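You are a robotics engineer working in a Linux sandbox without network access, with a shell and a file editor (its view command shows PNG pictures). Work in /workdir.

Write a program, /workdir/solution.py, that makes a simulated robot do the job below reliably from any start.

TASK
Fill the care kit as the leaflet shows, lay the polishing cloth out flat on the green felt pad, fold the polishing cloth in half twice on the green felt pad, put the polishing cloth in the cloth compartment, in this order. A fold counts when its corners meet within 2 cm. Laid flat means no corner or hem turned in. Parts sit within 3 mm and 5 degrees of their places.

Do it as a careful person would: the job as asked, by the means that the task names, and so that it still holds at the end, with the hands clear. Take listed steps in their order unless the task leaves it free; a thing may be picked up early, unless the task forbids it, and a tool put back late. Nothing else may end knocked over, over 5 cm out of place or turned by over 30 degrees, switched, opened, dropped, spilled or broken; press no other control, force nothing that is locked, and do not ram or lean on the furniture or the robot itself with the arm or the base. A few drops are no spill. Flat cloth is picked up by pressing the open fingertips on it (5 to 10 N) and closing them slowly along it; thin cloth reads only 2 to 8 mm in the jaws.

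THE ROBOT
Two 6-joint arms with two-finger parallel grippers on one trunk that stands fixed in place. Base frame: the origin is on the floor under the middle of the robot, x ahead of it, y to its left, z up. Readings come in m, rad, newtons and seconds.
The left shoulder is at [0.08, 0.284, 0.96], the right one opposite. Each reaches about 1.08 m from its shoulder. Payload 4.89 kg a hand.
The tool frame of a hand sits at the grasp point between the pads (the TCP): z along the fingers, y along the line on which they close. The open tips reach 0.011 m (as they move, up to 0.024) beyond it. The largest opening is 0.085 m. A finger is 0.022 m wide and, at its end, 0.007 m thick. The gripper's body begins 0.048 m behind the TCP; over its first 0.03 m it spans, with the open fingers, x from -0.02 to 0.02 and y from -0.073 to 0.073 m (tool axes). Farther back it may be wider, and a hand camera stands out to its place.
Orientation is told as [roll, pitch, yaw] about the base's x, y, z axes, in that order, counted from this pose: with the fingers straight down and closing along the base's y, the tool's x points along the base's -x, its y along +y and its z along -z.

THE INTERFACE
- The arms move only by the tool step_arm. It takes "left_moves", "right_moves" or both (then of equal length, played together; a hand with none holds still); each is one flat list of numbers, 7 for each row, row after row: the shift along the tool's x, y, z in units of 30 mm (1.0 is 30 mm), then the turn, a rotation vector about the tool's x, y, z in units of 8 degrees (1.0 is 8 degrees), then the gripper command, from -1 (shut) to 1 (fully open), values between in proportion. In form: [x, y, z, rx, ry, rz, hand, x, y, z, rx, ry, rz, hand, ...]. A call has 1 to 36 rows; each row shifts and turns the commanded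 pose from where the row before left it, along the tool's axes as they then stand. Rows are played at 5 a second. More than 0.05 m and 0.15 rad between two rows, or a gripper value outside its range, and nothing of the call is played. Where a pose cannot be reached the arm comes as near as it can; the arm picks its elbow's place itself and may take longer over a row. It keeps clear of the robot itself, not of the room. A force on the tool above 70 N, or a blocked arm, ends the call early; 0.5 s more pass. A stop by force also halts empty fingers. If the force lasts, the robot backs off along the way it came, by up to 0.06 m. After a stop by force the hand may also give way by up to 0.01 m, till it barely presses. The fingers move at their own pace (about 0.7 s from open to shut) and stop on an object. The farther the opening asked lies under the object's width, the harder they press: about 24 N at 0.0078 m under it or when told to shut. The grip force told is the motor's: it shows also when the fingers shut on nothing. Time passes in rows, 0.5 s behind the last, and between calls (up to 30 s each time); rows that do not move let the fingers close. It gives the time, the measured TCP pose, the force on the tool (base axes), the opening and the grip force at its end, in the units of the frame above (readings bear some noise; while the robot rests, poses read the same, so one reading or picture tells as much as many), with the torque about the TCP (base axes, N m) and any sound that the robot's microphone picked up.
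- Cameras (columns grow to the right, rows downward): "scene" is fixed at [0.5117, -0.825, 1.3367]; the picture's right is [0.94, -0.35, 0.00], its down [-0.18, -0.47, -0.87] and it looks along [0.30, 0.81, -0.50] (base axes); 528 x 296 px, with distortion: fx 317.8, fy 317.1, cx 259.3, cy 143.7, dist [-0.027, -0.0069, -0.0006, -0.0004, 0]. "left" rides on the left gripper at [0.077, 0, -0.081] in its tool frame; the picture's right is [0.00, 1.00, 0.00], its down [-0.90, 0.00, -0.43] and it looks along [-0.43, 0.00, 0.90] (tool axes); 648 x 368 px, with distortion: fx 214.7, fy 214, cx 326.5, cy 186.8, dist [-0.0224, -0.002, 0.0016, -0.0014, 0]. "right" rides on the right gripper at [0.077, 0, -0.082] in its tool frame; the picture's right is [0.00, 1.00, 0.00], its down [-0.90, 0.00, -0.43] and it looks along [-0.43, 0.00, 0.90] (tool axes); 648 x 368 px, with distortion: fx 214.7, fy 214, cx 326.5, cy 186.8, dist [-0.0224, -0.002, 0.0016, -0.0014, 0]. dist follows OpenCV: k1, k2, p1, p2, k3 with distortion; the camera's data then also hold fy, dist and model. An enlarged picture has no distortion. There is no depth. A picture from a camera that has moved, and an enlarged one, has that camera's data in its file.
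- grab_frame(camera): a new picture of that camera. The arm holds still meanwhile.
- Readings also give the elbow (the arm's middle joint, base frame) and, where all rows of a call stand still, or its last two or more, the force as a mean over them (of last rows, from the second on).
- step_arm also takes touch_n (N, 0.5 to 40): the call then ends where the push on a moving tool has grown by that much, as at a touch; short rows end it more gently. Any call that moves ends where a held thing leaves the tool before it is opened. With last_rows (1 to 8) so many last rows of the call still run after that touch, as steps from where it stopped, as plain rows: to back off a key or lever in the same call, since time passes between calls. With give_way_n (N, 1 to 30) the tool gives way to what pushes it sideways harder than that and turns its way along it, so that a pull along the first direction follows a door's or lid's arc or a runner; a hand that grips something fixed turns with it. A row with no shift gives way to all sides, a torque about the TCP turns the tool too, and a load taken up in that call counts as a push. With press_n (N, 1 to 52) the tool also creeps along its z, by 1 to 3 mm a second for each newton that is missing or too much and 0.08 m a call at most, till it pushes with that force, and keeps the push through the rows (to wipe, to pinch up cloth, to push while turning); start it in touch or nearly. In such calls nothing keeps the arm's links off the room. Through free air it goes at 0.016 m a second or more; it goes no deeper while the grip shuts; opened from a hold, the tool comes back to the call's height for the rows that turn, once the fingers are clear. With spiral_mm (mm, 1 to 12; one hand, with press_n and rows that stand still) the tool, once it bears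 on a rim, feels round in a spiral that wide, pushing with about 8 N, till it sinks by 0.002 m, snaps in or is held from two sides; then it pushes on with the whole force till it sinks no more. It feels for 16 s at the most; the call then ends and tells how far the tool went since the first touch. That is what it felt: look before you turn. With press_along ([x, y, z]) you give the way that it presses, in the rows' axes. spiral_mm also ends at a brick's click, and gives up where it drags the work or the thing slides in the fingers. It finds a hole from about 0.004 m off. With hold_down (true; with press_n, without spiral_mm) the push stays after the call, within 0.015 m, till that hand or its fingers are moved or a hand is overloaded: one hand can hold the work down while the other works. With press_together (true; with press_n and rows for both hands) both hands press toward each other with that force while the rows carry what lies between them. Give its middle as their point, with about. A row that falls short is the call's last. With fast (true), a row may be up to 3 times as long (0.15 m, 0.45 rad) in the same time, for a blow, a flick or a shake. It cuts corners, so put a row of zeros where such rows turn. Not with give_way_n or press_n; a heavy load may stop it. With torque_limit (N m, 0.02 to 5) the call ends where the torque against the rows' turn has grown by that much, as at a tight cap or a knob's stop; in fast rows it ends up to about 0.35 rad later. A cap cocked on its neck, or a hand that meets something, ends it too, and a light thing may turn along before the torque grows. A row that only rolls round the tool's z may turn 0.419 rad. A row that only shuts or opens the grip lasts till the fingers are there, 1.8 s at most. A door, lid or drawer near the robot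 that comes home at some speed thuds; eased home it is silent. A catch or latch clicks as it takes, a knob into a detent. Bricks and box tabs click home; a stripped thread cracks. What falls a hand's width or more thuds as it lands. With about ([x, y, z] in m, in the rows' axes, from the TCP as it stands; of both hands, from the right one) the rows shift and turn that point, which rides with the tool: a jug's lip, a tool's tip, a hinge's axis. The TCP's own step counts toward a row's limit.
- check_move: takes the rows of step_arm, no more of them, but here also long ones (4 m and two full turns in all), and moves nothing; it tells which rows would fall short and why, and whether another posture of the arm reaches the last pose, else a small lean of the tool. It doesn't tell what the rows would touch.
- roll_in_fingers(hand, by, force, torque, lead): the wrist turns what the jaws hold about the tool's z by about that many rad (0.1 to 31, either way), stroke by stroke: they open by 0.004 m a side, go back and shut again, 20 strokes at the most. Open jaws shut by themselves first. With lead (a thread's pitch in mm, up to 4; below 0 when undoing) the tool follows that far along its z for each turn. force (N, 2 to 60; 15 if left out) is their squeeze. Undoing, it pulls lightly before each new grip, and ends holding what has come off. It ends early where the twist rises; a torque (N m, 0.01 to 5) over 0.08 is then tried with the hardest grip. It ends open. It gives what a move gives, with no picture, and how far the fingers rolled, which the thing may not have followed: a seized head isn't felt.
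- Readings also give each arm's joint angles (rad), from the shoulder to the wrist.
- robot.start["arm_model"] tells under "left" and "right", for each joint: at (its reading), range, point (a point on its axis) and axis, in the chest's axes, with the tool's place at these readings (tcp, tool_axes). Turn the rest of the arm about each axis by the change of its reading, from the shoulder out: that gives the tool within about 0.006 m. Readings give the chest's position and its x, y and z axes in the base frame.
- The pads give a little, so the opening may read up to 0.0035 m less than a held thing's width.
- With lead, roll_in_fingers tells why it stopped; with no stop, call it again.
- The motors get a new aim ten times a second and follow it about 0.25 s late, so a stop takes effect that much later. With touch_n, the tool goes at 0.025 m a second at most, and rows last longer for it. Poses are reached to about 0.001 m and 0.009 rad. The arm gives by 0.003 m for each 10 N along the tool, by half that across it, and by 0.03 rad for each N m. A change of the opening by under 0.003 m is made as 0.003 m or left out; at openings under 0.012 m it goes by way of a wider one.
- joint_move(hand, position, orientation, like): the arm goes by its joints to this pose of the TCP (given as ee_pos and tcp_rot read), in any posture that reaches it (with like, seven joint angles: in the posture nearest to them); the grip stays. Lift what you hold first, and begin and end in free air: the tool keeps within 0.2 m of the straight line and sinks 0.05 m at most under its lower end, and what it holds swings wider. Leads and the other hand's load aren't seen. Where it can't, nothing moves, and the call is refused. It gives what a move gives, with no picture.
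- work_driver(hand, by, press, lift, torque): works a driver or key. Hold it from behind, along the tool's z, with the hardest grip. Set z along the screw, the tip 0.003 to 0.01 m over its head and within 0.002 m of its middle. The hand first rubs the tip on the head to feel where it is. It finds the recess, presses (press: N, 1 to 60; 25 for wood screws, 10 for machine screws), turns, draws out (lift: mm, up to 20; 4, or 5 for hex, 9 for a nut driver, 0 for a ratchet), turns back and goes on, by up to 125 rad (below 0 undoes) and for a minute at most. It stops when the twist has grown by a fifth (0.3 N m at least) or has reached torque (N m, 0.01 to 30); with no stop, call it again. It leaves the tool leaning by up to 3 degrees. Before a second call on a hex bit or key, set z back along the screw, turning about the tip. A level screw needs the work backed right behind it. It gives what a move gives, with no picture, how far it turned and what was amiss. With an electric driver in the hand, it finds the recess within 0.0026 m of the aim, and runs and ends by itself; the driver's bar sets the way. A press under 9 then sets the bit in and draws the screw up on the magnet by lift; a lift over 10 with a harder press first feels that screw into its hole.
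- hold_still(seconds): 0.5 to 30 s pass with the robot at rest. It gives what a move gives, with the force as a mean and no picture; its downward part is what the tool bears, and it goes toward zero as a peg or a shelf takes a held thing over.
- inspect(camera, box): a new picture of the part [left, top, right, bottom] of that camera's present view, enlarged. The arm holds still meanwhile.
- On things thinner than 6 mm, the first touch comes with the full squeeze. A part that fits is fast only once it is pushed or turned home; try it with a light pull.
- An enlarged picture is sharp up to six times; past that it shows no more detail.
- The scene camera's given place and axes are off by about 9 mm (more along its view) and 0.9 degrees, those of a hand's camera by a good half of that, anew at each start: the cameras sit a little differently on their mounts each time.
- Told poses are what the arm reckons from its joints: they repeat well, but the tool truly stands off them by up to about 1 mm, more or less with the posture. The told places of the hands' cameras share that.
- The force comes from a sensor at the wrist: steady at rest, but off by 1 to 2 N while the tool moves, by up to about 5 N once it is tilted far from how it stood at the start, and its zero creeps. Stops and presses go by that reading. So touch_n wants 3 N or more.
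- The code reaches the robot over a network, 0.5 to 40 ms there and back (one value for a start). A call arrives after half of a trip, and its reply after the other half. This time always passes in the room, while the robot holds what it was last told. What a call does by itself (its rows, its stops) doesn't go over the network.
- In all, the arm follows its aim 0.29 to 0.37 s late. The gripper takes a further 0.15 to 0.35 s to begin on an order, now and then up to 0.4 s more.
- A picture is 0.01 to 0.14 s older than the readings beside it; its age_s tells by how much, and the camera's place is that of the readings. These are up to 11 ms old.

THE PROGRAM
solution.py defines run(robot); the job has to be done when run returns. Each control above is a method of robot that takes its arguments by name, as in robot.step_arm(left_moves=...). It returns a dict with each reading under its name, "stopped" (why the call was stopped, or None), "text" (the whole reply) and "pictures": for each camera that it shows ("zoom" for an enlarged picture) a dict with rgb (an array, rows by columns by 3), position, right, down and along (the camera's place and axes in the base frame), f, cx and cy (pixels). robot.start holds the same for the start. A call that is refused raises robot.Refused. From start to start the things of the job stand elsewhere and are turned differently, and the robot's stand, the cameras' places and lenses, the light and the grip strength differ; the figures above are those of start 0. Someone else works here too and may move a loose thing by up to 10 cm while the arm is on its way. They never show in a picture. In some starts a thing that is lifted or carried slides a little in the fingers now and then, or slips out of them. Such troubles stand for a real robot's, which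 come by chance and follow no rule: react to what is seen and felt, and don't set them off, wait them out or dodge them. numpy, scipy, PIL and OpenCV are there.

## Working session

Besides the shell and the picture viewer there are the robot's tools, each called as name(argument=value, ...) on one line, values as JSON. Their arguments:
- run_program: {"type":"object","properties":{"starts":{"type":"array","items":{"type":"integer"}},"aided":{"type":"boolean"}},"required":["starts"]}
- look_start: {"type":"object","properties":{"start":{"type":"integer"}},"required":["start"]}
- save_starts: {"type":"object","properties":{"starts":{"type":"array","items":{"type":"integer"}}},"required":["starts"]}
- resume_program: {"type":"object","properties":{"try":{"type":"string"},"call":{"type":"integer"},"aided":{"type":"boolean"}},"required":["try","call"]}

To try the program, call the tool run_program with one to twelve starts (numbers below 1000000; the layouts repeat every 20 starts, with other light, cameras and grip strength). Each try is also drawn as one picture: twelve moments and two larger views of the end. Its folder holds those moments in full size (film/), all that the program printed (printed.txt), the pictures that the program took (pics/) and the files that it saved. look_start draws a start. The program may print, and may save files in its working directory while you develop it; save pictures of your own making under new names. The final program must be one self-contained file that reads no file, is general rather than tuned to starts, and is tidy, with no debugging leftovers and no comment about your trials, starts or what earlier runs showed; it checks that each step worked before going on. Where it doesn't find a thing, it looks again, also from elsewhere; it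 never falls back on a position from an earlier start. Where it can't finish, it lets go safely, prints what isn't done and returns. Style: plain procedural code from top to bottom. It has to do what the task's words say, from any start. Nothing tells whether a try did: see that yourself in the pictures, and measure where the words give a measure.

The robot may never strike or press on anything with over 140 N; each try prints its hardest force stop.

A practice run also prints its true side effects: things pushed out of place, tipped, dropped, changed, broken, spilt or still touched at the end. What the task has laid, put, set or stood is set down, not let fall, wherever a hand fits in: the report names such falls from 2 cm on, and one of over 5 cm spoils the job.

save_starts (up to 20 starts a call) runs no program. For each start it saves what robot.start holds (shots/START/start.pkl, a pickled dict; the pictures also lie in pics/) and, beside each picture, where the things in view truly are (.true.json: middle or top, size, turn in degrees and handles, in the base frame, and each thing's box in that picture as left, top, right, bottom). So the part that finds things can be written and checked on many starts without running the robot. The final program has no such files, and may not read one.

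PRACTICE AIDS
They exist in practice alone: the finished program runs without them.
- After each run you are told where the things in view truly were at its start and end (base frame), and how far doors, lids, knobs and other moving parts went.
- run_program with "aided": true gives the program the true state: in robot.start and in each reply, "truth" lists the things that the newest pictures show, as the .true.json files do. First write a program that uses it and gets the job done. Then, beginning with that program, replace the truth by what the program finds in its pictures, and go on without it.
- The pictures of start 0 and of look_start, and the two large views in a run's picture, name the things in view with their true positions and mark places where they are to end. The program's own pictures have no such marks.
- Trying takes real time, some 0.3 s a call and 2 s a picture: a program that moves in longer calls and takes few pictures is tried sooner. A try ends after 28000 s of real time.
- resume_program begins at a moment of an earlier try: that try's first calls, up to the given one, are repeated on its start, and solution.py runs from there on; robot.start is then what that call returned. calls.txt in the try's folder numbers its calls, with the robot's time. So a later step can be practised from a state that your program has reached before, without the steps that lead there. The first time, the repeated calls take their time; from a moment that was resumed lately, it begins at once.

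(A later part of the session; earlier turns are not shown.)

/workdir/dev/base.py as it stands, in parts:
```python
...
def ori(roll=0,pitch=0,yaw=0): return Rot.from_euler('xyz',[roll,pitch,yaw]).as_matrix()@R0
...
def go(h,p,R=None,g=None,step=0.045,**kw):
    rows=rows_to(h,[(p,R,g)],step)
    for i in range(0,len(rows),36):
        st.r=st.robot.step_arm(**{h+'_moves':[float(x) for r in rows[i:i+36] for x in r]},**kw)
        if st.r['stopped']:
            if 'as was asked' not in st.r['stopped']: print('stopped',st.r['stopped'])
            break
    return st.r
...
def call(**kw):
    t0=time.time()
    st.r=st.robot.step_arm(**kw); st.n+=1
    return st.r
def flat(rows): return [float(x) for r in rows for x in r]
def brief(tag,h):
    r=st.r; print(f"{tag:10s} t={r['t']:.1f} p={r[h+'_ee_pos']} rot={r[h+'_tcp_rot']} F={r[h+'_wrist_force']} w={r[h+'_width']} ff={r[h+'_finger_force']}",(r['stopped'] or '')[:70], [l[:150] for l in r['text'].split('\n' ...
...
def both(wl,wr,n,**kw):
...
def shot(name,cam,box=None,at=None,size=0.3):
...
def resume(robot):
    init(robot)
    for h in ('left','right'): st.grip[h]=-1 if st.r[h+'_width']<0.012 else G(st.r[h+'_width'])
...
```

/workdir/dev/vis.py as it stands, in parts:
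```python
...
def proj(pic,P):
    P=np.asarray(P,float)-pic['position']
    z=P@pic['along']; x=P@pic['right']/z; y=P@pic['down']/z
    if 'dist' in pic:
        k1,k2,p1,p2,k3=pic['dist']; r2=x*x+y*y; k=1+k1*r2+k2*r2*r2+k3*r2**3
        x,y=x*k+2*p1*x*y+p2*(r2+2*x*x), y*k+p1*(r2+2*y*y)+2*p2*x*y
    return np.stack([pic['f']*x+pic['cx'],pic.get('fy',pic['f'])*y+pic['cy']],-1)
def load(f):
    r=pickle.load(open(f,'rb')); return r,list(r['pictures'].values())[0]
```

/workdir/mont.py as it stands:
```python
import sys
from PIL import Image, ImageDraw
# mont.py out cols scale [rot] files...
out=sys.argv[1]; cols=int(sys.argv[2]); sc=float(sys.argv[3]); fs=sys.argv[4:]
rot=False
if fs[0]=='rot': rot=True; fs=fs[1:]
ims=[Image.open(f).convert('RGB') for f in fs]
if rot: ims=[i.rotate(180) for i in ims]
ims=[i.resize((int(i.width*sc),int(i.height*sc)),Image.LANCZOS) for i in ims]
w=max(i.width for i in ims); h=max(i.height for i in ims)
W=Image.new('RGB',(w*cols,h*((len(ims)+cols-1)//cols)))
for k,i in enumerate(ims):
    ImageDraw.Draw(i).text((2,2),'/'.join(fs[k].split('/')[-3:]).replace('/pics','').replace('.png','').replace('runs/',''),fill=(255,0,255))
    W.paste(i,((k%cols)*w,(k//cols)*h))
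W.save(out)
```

View /workdir/v/a.png

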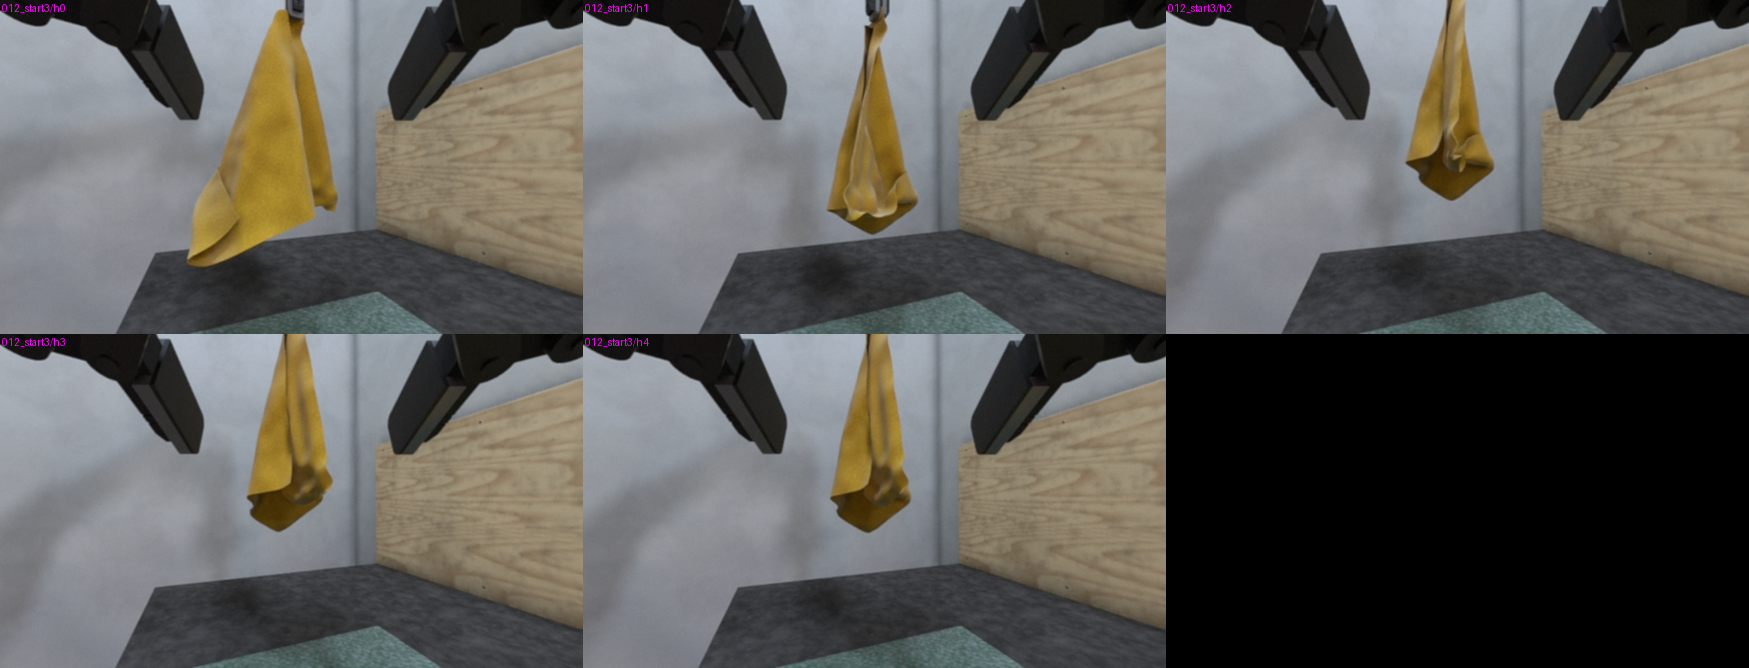

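```bash
cd /workdir
cat > dev/e10.py <<'E'
def run(robot):
    resume(robot); P=np.array([0.795,0.165,0.743]); V=lambda *a: np.array(a,float); t0=time.time()
    H=V(0.68,0.35,1.12)
    both([(H,ori(),-1)],[([0.64,0.08,0.98],ori(0,-1.15,1.4),1)],[12])
    Z=[0]*6+[-1]
    for k in range(2):
        call(left_moves=flat([[0,0,-4.9,0,0,0,-1],[0,0,4.9,0,0,0,-1]]*4+[Z]*3),fast=True); brief('shake','left')
        shot(f'h{k}','right',[196,40,456,330])
    call(left_moves=flat([[0,4.9,0,0,0,0,-1],[0,-4.9,0,0,0,0,-1]]*4+[Z]*6),fast=True); brief('shake','left')
    shot(f'h2','right',[196,40,456,330])
    call(left_moves=flat([[4.9,0,0,0,0,0,-1],[-4.9,0,0,0,0,0,-1]]*4+[Z]*6),fast=True); brief('shake','left')
    shot(f'h3','right',[196,40,456,330])
    go('left',H,ori(0,0,1.5)); shot(f'h4','right',[246,100,406,280])
    go('left',H,ori(0,0,2.4)); shot(f'h5','right',[246,100,406,280])
E
cat dev/base.py dev/e10.py > solution.py
```

```text
(no output)
```

resume_program(try="runs/011_start3", call=52, aided=true)

```text
start 3: the program ran to its end; ended at 125 s after 13 calls; force stops 0; side effects: polishing cloth is still touched; picture: runs/013_start3/film.png
truly, at the start (base frame, m): cork block middle [0.653, -0.134, 0.755], turned -90.0 degrees; wax tin middle [0.653, -0.056, 0.756], turned 169.0 degrees; wax brush middle [0.694, -0.377, 0.77], turned 8.0 degrees; oil bottle middle [0.668, -0.221, 0.786], turned -110.0 degrees; yellow wax stick middle [0.636, -0.363, 0.771], turned -131.0 degrees; red wax stick middle [0.735, -0.537, 0.771], turned -172.0 degrees; black wax stick middle [0.673, -0.459, 0.771], turned -133.0 degrees; polishing cloth middle [0.787, 0.511, 0.757], its own corners [[0.694, 0.546, 0.741], [0.695, 0.467, 0.749],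 [0.872, 0.515, 0.741], [0.86, 0.607, 0.743]], 28% lying open; green felt pad top [0.795, 0.165, 0.743], turned -90.0 degrees; cloth compartment top [0.862, -0.15, 0.746], turned -90.0 degrees; care kit tray middle [0.862, -0.22, 0.757], turned -90.0 degrees
truly, at the end (base frame, m): cork block middle [0.653, -0.134, 0.755], turned -90.0 degrees; wax tin middle [0.653, -0.056, 0.756], turned 169.0 degrees; wax brush middle [0.694, -0.377, 0.77], turned 8.0 degrees; oil bottle middle [0.668, -0.221, 0.786], turned -110.0 degrees; yellow wax stick middle [0.636, -0.363, 0.771], turned -131.0 degrees; red wax stick middle [0.735, -0.537, 0.771], turned -172.0 degrees; black wax stick middle [0.673, -0.459, 0.771], turned -133.0 degrees; polishing cloth middle [0.696, 0.332, 0.912], its own corners [[0.692, 0.26, 0.792], [0.652, 0.361, 0.834], [0.667, 0.363, 1.094], [0.669, 0.372, 0.852]], 11% lying open; green felt pad top [0.795, 0.165, 0.743], turned -90.0 degrees; cloth compartment top [0.862, -0.15, 0.746], turned -90.0 degrees
shake      t=110.1 p=[0.6796, 0.3485, 1.1217] rot=[0.003, 0.002, 0.0] F=[-0.3, 0.2, -0.2] w=0.0014 ff=38.7  []
    h0 [[0.6, 0.33, 0.82], [0.722, 0.38, 0.839], [0.694, 0.348, 1.094], [0.723, 0.354, 0.862]] 1.109 0.12
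shake      t=113.4 p=[0.6797, 0.3486, 1.1213] rot=[0.003, 0.003, 0.0] F=[-0.4, -0.1, -0.4] w=0.0014 ff=38.8  []
    h1 [[0.593, 0.325, 0.82], [0.708, 0.377, 0.835], [0.695, 0.348, 1.094], [0.718, 0.359, 0.861]] 1.109 0.12
shake      t=116.9 p=[0.68, 0.349, 1.121] rot=[0.003, 0.003, 0.0] F=[-0.2, -0.5, -0.4] w=0.0014 ff=38.8  []
    h2 [[0.576, 0.363, 0.814], [0.712, 0.324, 0.835], [0.696, 0.349, 1.094], [0.71, 0.306, 0.86]] 1.108 0.12
shake      t=120.4 p=[0.6797, 0.349, 1.1208] rot=[0.002, 0.0, 0.002] F=[-0.2, 0.0, -0.7] w=0.0014 ff=38.8  []
    h3 [[0.637, 0.393, 0.787], [0.72, 0.392, 0.84], [0.696, 0.349, 1.094], [0.717, 0.369, 0.861]] 1.109 0.09
    h4 [[0.623, 0.286, 0.791], [0.663, 0.381, 0.834], [0.682, 0.368, 1.093], [0.684, 0.379, 0.854]] 1.107 0.11
    h5 [[0.691, 0.26, 0.792], [0.652, 0.361, 0.834], [0.667, 0.363, 1.094], [0.669, 0.373, 0.852]] 1.107 0.1
```

```bash
cd /workdir; P=$(ls -d runs/* | tail -1); python3 mont.py v/a.png 3 0.9 rot $P/h{0,1,2,3,4,5}.png
```

```text
(no output)
```

View /workdir/v/a.png

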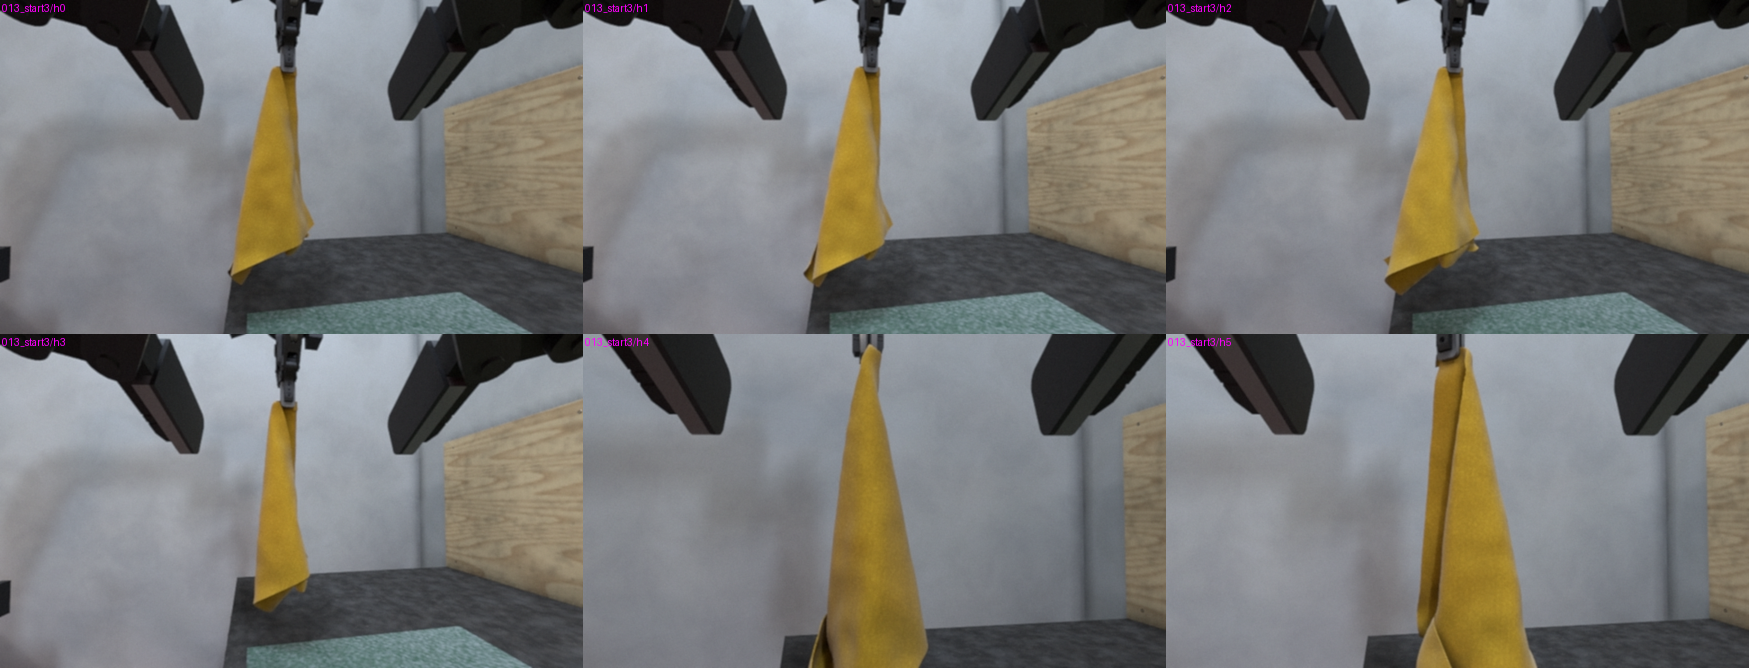

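```bash
cd /workdir; ls; cat dev/base.py; ls dev runs
```

```text
dev
mont.py
pics
runs
shots
solution.py
stack.py
start0
tab.py
v
import numpy as np, cv2, pickle, time
from scipy.spatial.transform import Rotation as Rot
R0=np.diag([-1.,1.,-1.])
def ori(roll=0,pitch=0,yaw=0): return Rot.from_euler('xyz',[roll,pitch,yaw]).as_matrix()@R0
class S: pass
st=S()
def init(robot):
    st.robot=robot; st.r=robot.start; st.grip={'left':1.,'right':1.}; st.n=0
def pose(h): return np.array(st.r[h+'_ee_pos'],float), ori(*st.r[h+'_tcp_rot'])
def rows_to(h,way,step=0.045,rstep=0.14):
    p,R=pose(h); rows=[]; g=st.grip[h]
    for w in way:
        q,Q=np.array(w[0],float),w[1]
        if Q is None: Q=R
        g1=w[2] if len(w)>2 and w[2] is not None else g
        rv=Rot.from_matrix(R.T@Q).as_rotvec()
        n=max(1,int(np.ceil(max(np.linalg.norm(q-p)/step,np.linalg.norm(rv)/rstep))))
        d=(q-p)/n
        for i in range(n):
            rows.append(list(R.T@d/0.03)+list(rv/n/np.radians(8))+[g1])
            R=R@Rot.from_rotvec(rv/n).as_matrix()
        p=q; g=g1
    st.grip[h]=g
    return rows
def go(h,p,R=None,g=None,step=0.045,**kw):
    rows=rows_to(h,[(p,R,g)],step)
    for i in range(0,len(rows),36):
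        st.r=st.robot.step_arm(**{h+'_moves':[float(x) for r in rows[i:i+36] for x in r]},**kw)
        if st.r['stopped']:
            if 'as was asked' not in st.r['stopped']: print('stopped',st.r['stopped'])
            break
    return st.r
def keep(name,r):
    pickle.dump({k:v for k,v in r.items()},open(name+'.pkl','wb'))
def stretch(h,p,R):
    s=1 if h=='left' else -1
    b=np.array([0.06,0.42*s,0.96]); off=-0.134*s
    w=np.array(p)-0.2421*R[:,2]-b
    r=np.hypot(w[0],w[1]); th=np.arctan2(w[1],w[0])-np.arcsin(off/r)
    n=np.array([-np.sin(th),np.cos(th),0]); a=np.cross(R[:,2],n); a/=np.linalg.norm(a)
    return np.linalg.norm(w-0.1*a-off*n)
def truth(r=None):
    return {t['name']:t for t in (r or st.r)['truth']}
def call(**kw):
    t0=time.time()
    st.r=st.robot.step_arm(**kw); st.n+=1
    return st.r
def flat(rows): return [float(x) for r in rows for x in r]
def brief(tag,h):
    r=st.r; print(f"{tag:10s} t={r['t']:.1f} p={r[h+'_ee_pos']} rot={r[h+'_tcp_rot']} F={r[h+'_wrist_force']} w={r[h+'_width']} ff={r[h+'_finger_force']}",(r['stopped'] or '')[:70], [l[:150] for l in r['text'].split('\n') if not l.startswith(('chest','left joints','right joints','left_','right_','t:','stopped'))])
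def G(w): return float(np.clip(w/0.085*2-1,-1,1))
def both(wl,wr,n,**kw):
    rows={}
    for h,w in (('left',wl),('right',wr)):
        p,R=pose(h); out=[]
        for k,(q,Q,g) in enumerate(w):
            q=np.array(q,float); rv=Rot.from_matrix(R.T@Q).as_rotvec(); m=n[k]; d=(q-p)/m
            for i in range(m):
                out.append(list(R.T@d/0.03)+list(rv/m/np.radians(8))+[g]); R=R@Rot.from_rotvec(rv/m).as_matrix()
            p=q; st.grip[h]=g
        rows[h]=out
    for i in range(0,len(rows['left']),36):
        call(left_moves=flat(rows['left'][i:i+36]),right_moves=flat(rows['right'][i:i+36]),**kw)
        if st.r['stopped']:
            if 'as was asked' not in st.r['stopped']: print('stopped',st.r['stopped'])
            break
def shot(name,cam,box=None,at=None,size=0.3):
    if at is not None:
        if cam=='scene':
            if not hasattr(st,'scene'): st.scene=st.robot.start['pictures'].get('scene') or st.robot.grab_frame(camera='scene')['pictures']['scene']
            pic=st.scene
        else:
            p,R=pose(cam); pic=dict(position=p+R@[0.077,0,-0.081],right=R@[0,1,0],down=R@[-0.903,0,-0.429],along=R@[-0.429,0,0.903],f=214.7,cx=326.5,cy=186.8)
        d=np.array(at)-pic['position']; z=d@pic['along']; u=pic['f']*(d@pic['right'])/z+pic['cx']; v=pic['f']*(d@pic['down'])/z+pic['cy']; s=pic['f']*size/z/2
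        W,H=(528,296) if cam=='scene' else (648,368)
        box=[int(max(0,u-s)),int(max(0,v-s)),int(min(W,u+s)),int(min(H,v+s))]
    r=st.robot.inspect(camera=cam,box=box) if box else st.robot.grab_frame(camera=cam)
    r['state']=st.r; keep(name,r)
    cv2.imwrite(name+'.png',list(r['pictures'].values())[0]['rgb'][...,::-1])
    for t in r.get('truth',[]):
        if 'polishing' in t['name']:
            st.cloth=t; print('   ',name,t['own_corners'],t['top_z'],t['lies_open'])
    return r
def pinch(h,p,R,w=0.04,press=6,rows=8):
    p=np.array(p,float)
    go(h,p+[0,0,0.09],R,G(w))
    go(h,p+[0,0,0.032],R,G(w)); brief('above',h)
    go(h,p+[0,0,0.010],R,G(w),touch_n=4); brief('touch',h)
    rs=[[0]*6+[G(w)]]*2+[[0]*6+[G(w*(1-(i+1)/rows))] for i in range(rows)]+[[0]*6+[-1]]*2
    call(**{h+'_moves':flat(rs)},press_n=press); st.grip[h]=-1; brief('pinch',h)
def tilt_for(h,p,yaw,lim=0.79,lo=0):
    for t in range(lo,80,2):
        if stretch(h,p,ori(0,-np.radians(t),yaw))<lim: return -np.radians(t)
    return -np.radians(60)
def tips(p,R,ext=0.023):
    return np.array(p,float)-R[:,2]*ext+[0,0,0.011*abs(R[2,0])]
def pinch2(h,p,R,w=0.04,press=6,rows=6):
    q=tips(p,R)
    go(h,q+[0,0,0.07],R,G(w))
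    go(h,q+[0,0,0.012],R,G(w))
    go(h,q+[0,0,-0.012],R,G(w),touch_n=4); brief('touch',h)
    rs=[[0]*6+[G(w)]]*1+[[0]*6+[G(w*(1-(i+1)/rows))] for i in range(rows)]+[[0]*6+[-1]]*2
    call(**{h+'_moves':flat(rs)},press_n=press,press_along=[float(x) for x in R.T@[0,0,-1]]); st.grip[h]=-1; brief('pinch',h)
def resume(robot):
    init(robot)
    for h in ('left','right'): st.grip[h]=-1 if st.r[h+'_width']<0.012 else G(st.r[h+'_width'])
def corners(): return np.array(st.cloth['own_corners'])
def release(h,w=0.035,up=0.08):
    p,R=pose(h); go(h,p,R,G(w)); go(h,p+[0,0,up],R,G(w))
def proj(pic,P):
    P=np.asarray(P,float)-pic['position']
    z=P@pic['along']; x=P@pic['right']/z; y=P@pic['down']/z
    if 'dist' in pic:
        k1,k2,p1,p2,k3=pic['dist']; r2=x*x+y*y; k=1+k1*r2+k2*r2*r2+k3*r2**3
        x,y=x*k+2*p1*x*y+p2*(r2+2*x*x), y*k+p1*(r2+2*y*y)+2*p2*x*y
    return np.stack([pic['f']*x+pic['cx'],pic.get('fy',pic['f'])*y+pic['cy']],-1)
def topview(pic,c,half=0.25,z=0.744,res=0.001):
    g=np.arange(half,-half,-res); X,Y=np.meshgrid(c[0]+g,c[1]+g,indexing='ij')
    uv=proj(pic,np.stack([X,Y,np.full_like(X,z)],-1)).astype(np.float32)
    return cv2.remap(pic['rgb'],uv[...,0],uv[...,1],cv2.INTER_LINEAR)
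def top(name,c,h='left',z=1.08,half=0.25,move=True):
    if move:
        x=c[0]-0.02
        while stretch(h,[x,c[1],z],ori())>0.80: x-=0.01
        go(h,[x,c[1],z],ori(),1)
    r=shot(name,h,[176,30,476,280]); im=topview(r['pictures']['zoom'],c,half)
    if hasattr(st,'cloth'):
        for i,q in enumerate(corners()):
            u=(int((c[1]+half-q[1])*1000),int((c[0]+half-q[0])*1000)); cv2.circle(im,u,4,(255,0,255),1); cv2.putText(im,str(i),(u[0]+5,u[1]),0,0.4,(255,0,255))
    cv2.imwrite(name+'_t.png',im[...,::-1]); return r
def rz(a): return np.array([[np.cos(a),-np.sin(a)],[np.sin(a),np.cos(a)]])
BASE={'left':np.array([0.06,0.42]),'right':np.array([0.06,-0.42])}
def hold(h,tip,yaw,lim=0.785):
    d=np.array(tip[:2])-BASE[h]; d/=np.linalg.norm(d)
    for t in np.radians(np.arange(0,66,1)):
        R=Rot.from_rotvec(t*np.array([d[1],-d[0],0])).as_matrix()@ori(0,0,yaw); p=np.array(tip)-0.022*R[:,2]
        if stretch(h,p,R)<lim: break
    return p,R
def pair(way,step=0.03,**kw):
    wl=[];wr=[];n=[]; last={h:pose(h) for h in BASE}
    for (a,ya),(b,yb) in way:
        new={'left':hold('left',a,ya),'right':hold('right',b,yb)}
        n.append(max(1,int(np.ceil(max(max(np.linalg.norm(new[h][0]-last[h][0])/step,Rot.from_matrix(new[h][1].T@last[h][1]).magnitude()/0.13) for h in BASE)))))
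        wl.append((*new['left'],st.grip['left'])); wr.append((*new['right'],st.grip['right'])); last=new
    both(wl,wr,n,**kw)
def tip(h):
    p,R=pose(h); return p+0.022*R[:,2]
def pinch3(h,p,yaw,w=0.035,press=6,rows=5):
    R=ori(0,tilt_for(h,np.array(p)+[0,0,0.03],yaw,0.795),yaw); q=tips(p,R)
    go(h,q+[0,0,0.07]-R[:,2]*0.02,R,G(w))
    go(h,q+[0,0,0.010],R,G(w))
    go(h,q+[0,0,-0.012],R,G(w),touch_n=4)
    rs=[[0]*6+[G(w*(1-(i+1)/rows))] for i in range(rows)]+[[0]*6+[-1]]
    call(**{h+'_moves':flat(rs)},press_n=press,press_along=[float(x) for x in R.T@[0,0,-1]]); st.grip[h]=-1; brief('pinch',h)
def u(a): return np.array([np.cos(a),np.sin(a),0])
def let_go(hs,w=0.03,up=0.08):
    for h in hs: st.grip[h]=G(w)
    call(**{h+'_moves':flat([[0]*6+[G(w)]]*2) for h in hs})
    call(**{h+'_moves':flat([list(pose(h)[1].T@([0,0,up/3]-pose(h)[1][:,2]*0.005)/0.03)+[0,0,0,G(w)]]*3) for h in hs})
def park(h,P): go(h,[0.6,P[1]-0.33 if h=='right' else P[1]+0.35,1.0],ori())
dev:
base.py
e1.py
e10.py
e2.py
e3.py
e4.py
e5.py
e6.py
e7.py
e8.py
e9.py
kin.py
vis.py

runs:
002_start1
003_start0
004_start0
004_start1
004_start2
004_start3
005_start3
006_start3
007_start3
008_start1
008_start4
008_start6
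008_start9
009_start3
009_start4
009_start6
009_start9
010_start3
011_start3
012_start3
013_start3
```

View /workdir/start0/pics/000_scene.png

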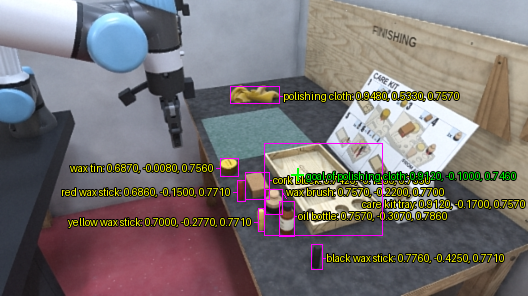

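```bash
cd /workdir; python3 -c "
import json,glob
for f in sorted(glob.glob('shots/0/pics/*.true.json')): 
    print(f); 
    for t in json.load(open(f)) if isinstance(json.load(open(f)),list) else [json.load(open(f))]: print(t)
"; ls runs/004_start0; cat runs/004_start0/printed.txt | head -30; cat dev/vis.py; cat dev/e2.py
```

```text
shots/0/pics/000_left.true.json
{'time_s': 0.0, 'things': [{'name': 'cork block', 'centre': [0.742, -0.123, 0.755], 'size': [0.05, 0.08, 0.03], 'yaw': 178.0, 'tilt': 0, 'foot_top_z': [0.74, 0.77], 'box': [77, 182, 131, 208]}, {'name': 'wax tin', 'centre': [0.687, -0.008, 0.756], 'size': [0.056, 0.056, 0.031], 'yaw': -85.0, 'tilt': 0, 'foot_top_z': [0.74, 0.771], 'box': [126, 156, 165, 186]}, {'name': 'wax brush', 'centre': [0.757, -0.22, 0.77], 'size': [0.044, 0.044, 0.06], 'yaw': -63.0, 'tilt': 0, 'foot_top_z': [0.74, 0.799], 'box': [41, 190, 84, 216]}, {'name': 'oil bottle', 'centre': [0.757, -0.307, 0.786], 'size': [0.034, 0.034, 0.091], 'yaw': -105.0, 'tilt': 0, 'foot_top_z': [0.74, 0.831], 'box': [-13, 191, 49, 224]}, {'name': 'yellow wax stick', 'centre': [0.7, -0.277, 0.771], 'size': [0.018, 0.018, 0.062], 'yaw': -88.0, 'tilt': 0, 'foot_top_z': [0.74, 0.802], 'box': [3, 171, 44, 190]}, {'name': 'red wax stick', 'centre': [0.686, -0.15, 0.771], 'size': [0.018, 0.018, 0.062], 'yaw': 168.0, 'tilt': 0, 'foot_top_z': [0.74, 0.802], 'box': [54, 164, 93, 183]}, {'name': 'black wax stick', 'centre': [0.776, -0.425, 0.771], 'size': [0.018, 0.018, 0.062], 'yaw': 149.0, 'tilt': 0, 'foot_top_z': [0.74, 0.802], 'box': [-23, 202, 7, 221]}, {'name': 'polishing cloth', 'centre': [0.948, 0.533, 0.757], 'corners': [[1.071, 0.497, 0.75], [1.033, 0.608, 0.766], [0.846, 0.575, 0.741], [0.845, 0.498, 0.75]], 'top_z': 0.802, 'own_corners': [[0.846, 0.575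, 0.741], [0.845, 0.498, 0.75], [1.034, 0.529, 0.741], [0.968, 0.628, 0.742]], 'lies_open': 0.3, 'box': [365, 229, 419, 302]}, {'name': 'green felt pad', 'top': [0.845, 0.215, 0.743], 'size': [0.346, 0.346], 'yaw': -90.0}, {'name': 'cloth compartment', 'top': [0.912, -0.1, 0.746], 'size': [0.19, 0.19], 'yaw': -90.0}, {'name': 'care kit tray', 'centre': [0.912, -0.17, 0.757], 'size': [0.342, 0.202, 0.034], 'yaw': -90.0, 'tilt': 0, 'foot_top_z': [0.74, 0.774], 'box': [26, 217, 194, 290]}]}
shots/0/pics/000_right.true.json
{'time_s': 0.0, 'things': [{'name': 'cork block', 'centre': [0.742, -0.123, 0.755], 'size': [0.05, 0.08, 0.03], 'yaw': 178.0, 'tilt': 0, 'foot_top_z': [0.74, 0.77], 'box': [331, 235, 377, 266]}, {'name': 'wax tin', 'centre': [0.687, -0.008, 0.756], 'size': [0.056, 0.056, 0.031], 'yaw': -85.0, 'tilt': 0, 'foot_top_z': [0.74, 0.771], 'box': [401, 207, 439, 239]}, {'name': 'wax brush', 'centre': [0.757, -0.22, 0.77], 'size': [0.044, 0.044, 0.06], 'yaw': -63.0, 'tilt': 0, 'foot_top_z': [0.74, 0.799], 'box': [289, 243, 313, 280]}, {'name': 'oil bottle', 'centre': [0.757, -0.307, 0.786], 'size': [0.034, 0.034, 0.091], 'yaw': -105.0, 'tilt': 0, 'foot_top_z': [0.74, 0.831], 'box': [235, 245, 267, 296]}, {'name': 'yellow wax stick', 'centre': [0.7, -0.277, 0.771], 'size': [0.018, 0.018, 0.062], 'yaw': -88.0, 'tilt': 0, 'foot_top_z': [0.74, 0.802], 'box': [256, 224, 275, 253]}, {'name': 'red wax stick', 'centre': [0.686, -0.15, 0.771], 'size': [0.018, 0.018, 0.062], 'yaw': 168.0, 'tilt': 0, 'foot_top_z': [0.74, 0.802], 'box': [334, 217, 346, 246]}, {'name': 'black wax stick', 'centre': [0.776, -0.425, 0.771], 'size': [0.018, 0.018, 0.062], 'yaw': 149.0, 'tilt': 0, 'foot_top_z': [0.74, 0.802]}, {'name': 'polishing cloth', 'centre': [0.948, 0.533, 0.757], 'corners':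 [[1.071, 0.497, 0.75], [1.033, 0.608, 0.766], [0.846, 0.575, 0.741], [0.845, 0.498, 0.75]], 'top_z': 0.802, 'own_corners': [[0.846, 0.575, 0.741], [0.845, 0.498, 0.75], [1.034, 0.529, 0.741], [0.968, 0.628, 0.742]], 'lies_open': 0.3, 'box': [581, 271, 666, 339]}, {'name': 'green felt pad', 'top': [0.845, 0.215, 0.743], 'size': [0.346, 0.346], 'yaw': -90.0}, {'name': 'cloth compartment', 'top': [0.912, -0.1, 0.746], 'size': [0.19, 0.19], 'yaw': -90.0}, {'name': 'care kit tray', 'centre': [0.912, -0.17, 0.757], 'size': [0.342, 0.202, 0.034], 'yaw': -90.0, 'tilt': 0, 'foot_top_z': [0.74, 0.774], 'box': [243, 270, 416, 345]}]}
shots/0/pics/000_scene.true.json
{'time_s': 0.0, 'things': [{'name': 'cork block', 'centre': [0.742, -0.123, 0.755], 'size': [0.05, 0.08, 0.03], 'yaw': 178.0, 'tilt': 0, 'foot_top_z': [0.74, 0.77], 'box': [245, 172, 269, 199]}, {'name': 'wax tin', 'centre': [0.687, -0.008, 0.756], 'size': [0.056, 0.056, 0.031], 'yaw': -85.0, 'tilt': 0, 'foot_top_z': [0.74, 0.771], 'box': [220, 158, 238, 176]}, {'name': 'wax brush', 'centre': [0.757, -0.22, 0.77], 'size': [0.044, 0.044, 0.06], 'yaw': -63.0, 'tilt': 0, 'foot_top_z': [0.74, 0.799], 'box': [265, 189, 282, 214]}, {'name': 'oil bottle', 'centre': [0.757, -0.307, 0.786], 'size': [0.034, 0.034, 0.091], 'yaw': -105.0, 'tilt': 0, 'foot_top_z': [0.74, 0.831], 'box': [279, 201, 294, 236]}, {'name': 'yellow wax stick', 'centre': [0.7, -0.277, 0.771], 'size': [0.018, 0.018, 0.062], 'yaw': -88.0, 'tilt': 0, 'foot_top_z': [0.74, 0.802], 'box': [258, 208, 264, 231]}, {'name': 'red wax stick', 'centre': [0.686, -0.15, 0.771], 'size': [0.018, 0.018, 0.062], 'yaw': 168.0, 'tilt': 0, 'foot_top_z': [0.74, 0.802], 'box': [237, 180, 245, 201]}, {'name': 'black wax stick', 'centre': [0.776, -0.425, 0.771], 'size': [0.018, 0.018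, 0.062], 'yaw': 149.0, 'tilt': 0, 'foot_top_z': [0.74, 0.802], 'box': [311, 244, 322, 269]}, {'name': 'polishing cloth', 'centre': [0.948, 0.533, 0.757], 'corners': [[1.071, 0.497, 0.75], [1.033, 0.608, 0.766], [0.846, 0.575, 0.741], [0.845, 0.498, 0.75]], 'top_z': 0.802, 'own_corners': [[0.846, 0.575, 0.741], [0.845, 0.498, 0.75], [1.034, 0.529, 0.741], [0.968, 0.628, 0.742]], 'lies_open': 0.3, 'box': [230, 86, 279, 103]}, {'name': 'green felt pad', 'top': [0.845, 0.215, 0.743], 'size': [0.346, 0.346], 'yaw': -90.0}, {'name': 'cloth compartment', 'top': [0.912, -0.1, 0.746], 'size': [0.19, 0.19], 'yaw': -90.0}, {'name': 'care kit tray', 'centre': [0.912, -0.17, 0.757], 'size': [0.342, 0.202, 0.034], 'yaw': -90.0, 'tilt': 0, 'foot_top_z': [0.74, 0.774], 'box': [264, 143, 382, 235]}]}
all.pkl
all2.pkl
calls.txt
cl0.pkl
cl1.pkl
film
film.png
leaf0.pkl
leaf1.pkl
pics
printed.txt
solution.py
tray0.pkl
tray1.pkl
tray2.pkl
import numpy as np, cv2, pickle
def proj(pic,P):
    P=np.asarray(P,float)-pic['position']
    z=P@pic['along']; x=P@pic['right']/z; y=P@pic['down']/z
    if 'dist' in pic:
        k1,k2,p1,p2,k3=pic['dist']; r2=x*x+y*y; k=1+k1*r2+k2*r2*r2+k3*r2**3
        x,y=x*k+2*p1*x*y+p2*(r2+2*x*x), y*k+p1*(r2+2*y*y)+2*p2*x*y
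    return np.stack([pic['f']*x+pic['cx'],pic.get('fy',pic['f'])*y+pic['cy']],-1)
def load(f):
    r=pickle.load(open(f,'rb')); return r,list(r['pictures'].values())[0]
def run(robot):
    init(robot)
    T=truth()
    c=np.array(T['cloth compartment']['top'])
    def shot(name,h,box=None):
        r=robot.inspect(camera=h,box=box) if box else robot.grab_frame(camera=h)
        r['state']=st.r; keep(name,r)
    r=go('right',[c[0]-0.06,c[1]-0.17,1.0],ori(0,-0.5,0))
    shot('leaf0','right',[226,170,426,300])
    r=go('right',[c[0]+0.03,c[1]-0.19,0.92],ori(0,-0.9,0))
    shot('leaf1','right',[226,100,426,240])
    r=go('right',[c[0]-0.16,c[1]-0.15,0.97],ori(0,0.25,0))
    shot('all','right')
    shot('all2','right',[120,40,530,290])
    r=go('right',[c[0]-0.04,c[1]-0.17,0.88],ori(0,0.1,0))
    shot('tray0','right',[200,40,450,270])
    r=go('right',[c[0]-0.02,c[1]-0.2,0.88],ori(0,0.,-1.3))
    shot('tray1','right',[200,40,450,270])
    r=go('right',[c[0]-0.02,c[1]-0.15,0.88],ori(0,0.,1.3))
    shot('tray2','right',[200,40,450,270])
    r=go('left',[0.75,0.35,1.0],ori(0,0.2,0))
    shot('cl0','left')
    cl=truth(robot.grab_frame(camera='left'))['polishing cloth']['centre']
    r=go('left',[min(cl[0],0.88),cl[1],0.9],ori(0,0.1,0))
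    shot('cl1','left',[176,50,476,290])
```

```bash
cd /workdir; python3 - <<'E'
import pickle,cv2,numpy as np
ims=[]
for n in ['leaf1','tray0','tray1','all']:
    r=pickle.load(open(f'runs/004_start0/{n}.pkl','rb'))
    p=list(r['pictures'].values())[0]; print(n,p['rgb'].shape,p['f'],p['position'])
    im=cv2.resize(p['rgb'],(648,372)); ims.append(im)
cv2.imwrite('v/a.png',np.vstack([np.hstack(ims[:2]),np.hstack(ims[2:])])[...,::-1])
E
```

```text
leaf1 (372, 648, 3) 562.9 [ 0.83   -0.2898  0.911 ]
tray0 (372, 648, 3) 339.2 [ 0.8043 -0.2702  0.9687]
tray1 (372, 648, 3) 339.2 [ 0.8708 -0.2256  0.9617]
all (368, 648, 3) 214.7 [ 0.6968 -0.248   1.0665]
```

View /workdir/v/a.png

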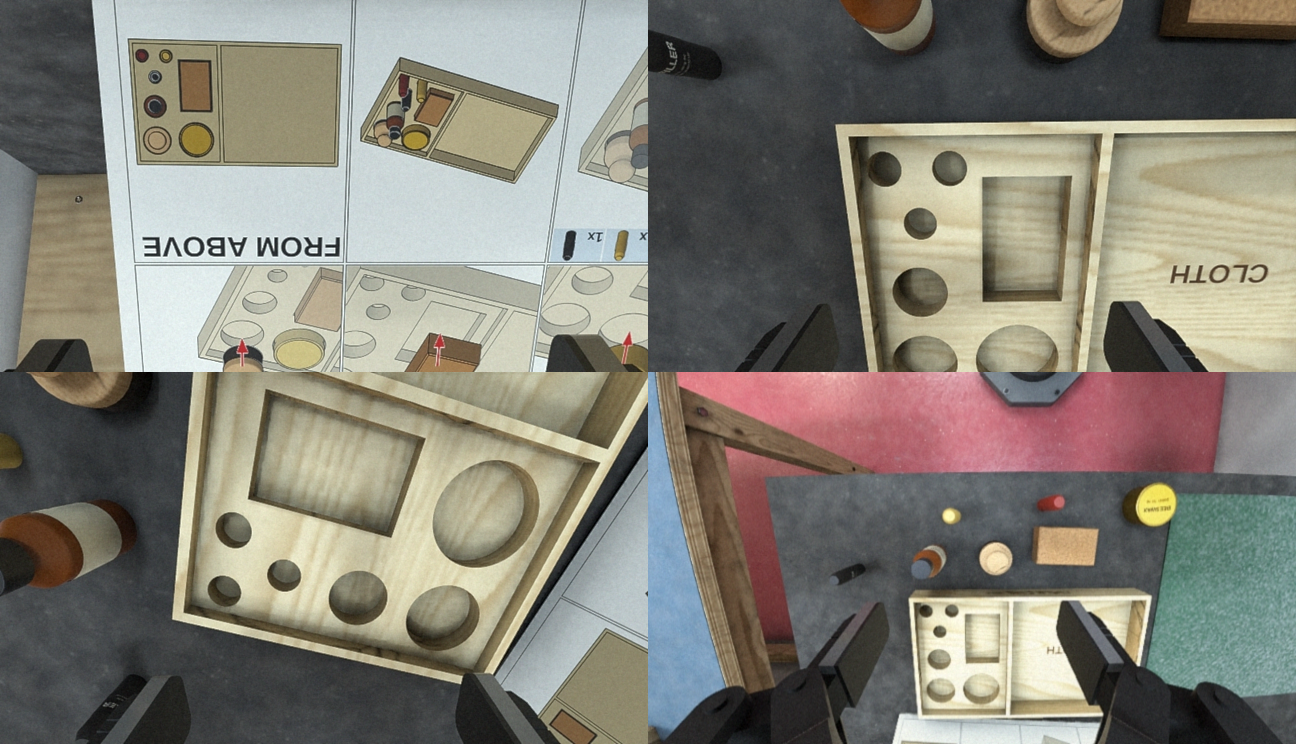

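```bash
cd /workdir; python3 - <<'E'
import pickle,cv2,numpy as np,sys
sys.path.insert(0,'dev')
from vis import *
ims=[]
for s in range(4):
    r,p=load(f'runs/004_start{s}/cl1.pkl')
    t=[t for t in r['truth'] if 'polishing' in t['name']][0]
    im=p['rgb'].copy()
    for i,q in enumerate(t['own_corners']):
        u=proj(p,q); cv2.circle(im,(int(u[0]),int(u[1])),4,(255,0,255),1); 
    im=np.ascontiguousarray(im[::-1,::-1])
    for i,q in enumerate(t['own_corners']):
        u=proj(p,q); cv2.putText(im,str(i),(648-int(u[0])+5,372-int(u[1])),0,0.5,(255,0,255))
    ims.append(cv2.resize(im[20:330,170:480],(620,620),interpolation=cv2.INTER_CUBIC)); print(t)
cv2.imwrite('v/a.png',np.vstack([np.hstack(ims[:2]),np.hstack(ims[2:])])[...,::-1])
E
```

```text
{'name': 'polishing cloth', 'centre': [0.948, 0.533, 0.757], 'corners': [[1.071, 0.497, 0.75], [1.033, 0.608, 0.766], [0.846, 0.575, 0.741], [0.845, 0.498, 0.75]], 'top_z': 0.802, 'own_corners': [[0.846, 0.575, 0.741], [0.845, 0.498, 0.75], [1.034, 0.529, 0.741], [0.968, 0.628, 0.742]], 'lies_open': 0.3}
{'name': 'polishing cloth', 'centre': [0.89, 0.503, 0.758], 'corners': [[0.907, 0.414, 0.755], [0.991, 0.416, 0.741], [0.955, 0.592, 0.741], [0.801, 0.559, 0.76]], 'top_z': 0.799, 'own_corners': [[0.814, 0.563, 0.756], [0.79, 0.495, 0.749], [0.984, 0.458, 0.741], [0.955, 0.592, 0.741]], 'lies_open': 0.27}
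{'name': 'polishing cloth', 'centre': [0.911, 0.526, 0.759], 'corners': [[0.835, 0.468, 0.756], [1.037, 0.522, 0.741], [0.944, 0.636, 0.741], [0.813, 0.531, 0.758]], 'top_z': 0.805, 'own_corners': [[0.82, 0.546, 0.746], [0.835, 0.468, 0.756], [0.999, 0.542, 0.741], [0.944, 0.636, 0.741]], 'lies_open': 0.26}
{'name': 'polishing cloth', 'centre': [0.787, 0.511, 0.757], 'corners': [[0.695, 0.467, 0.749], [0.909, 0.472, 0.745], [0.849, 0.613, 0.75], [0.684, 0.536, 0.756]], 'top_z': 0.805, 'own_corners': [[0.694, 0.546, 0.741], [0.695, 0.467, 0.749], [0.872, 0.515, 0.741], [0.86, 0.607, 0.743]], 'lies_open': 0.28}
```

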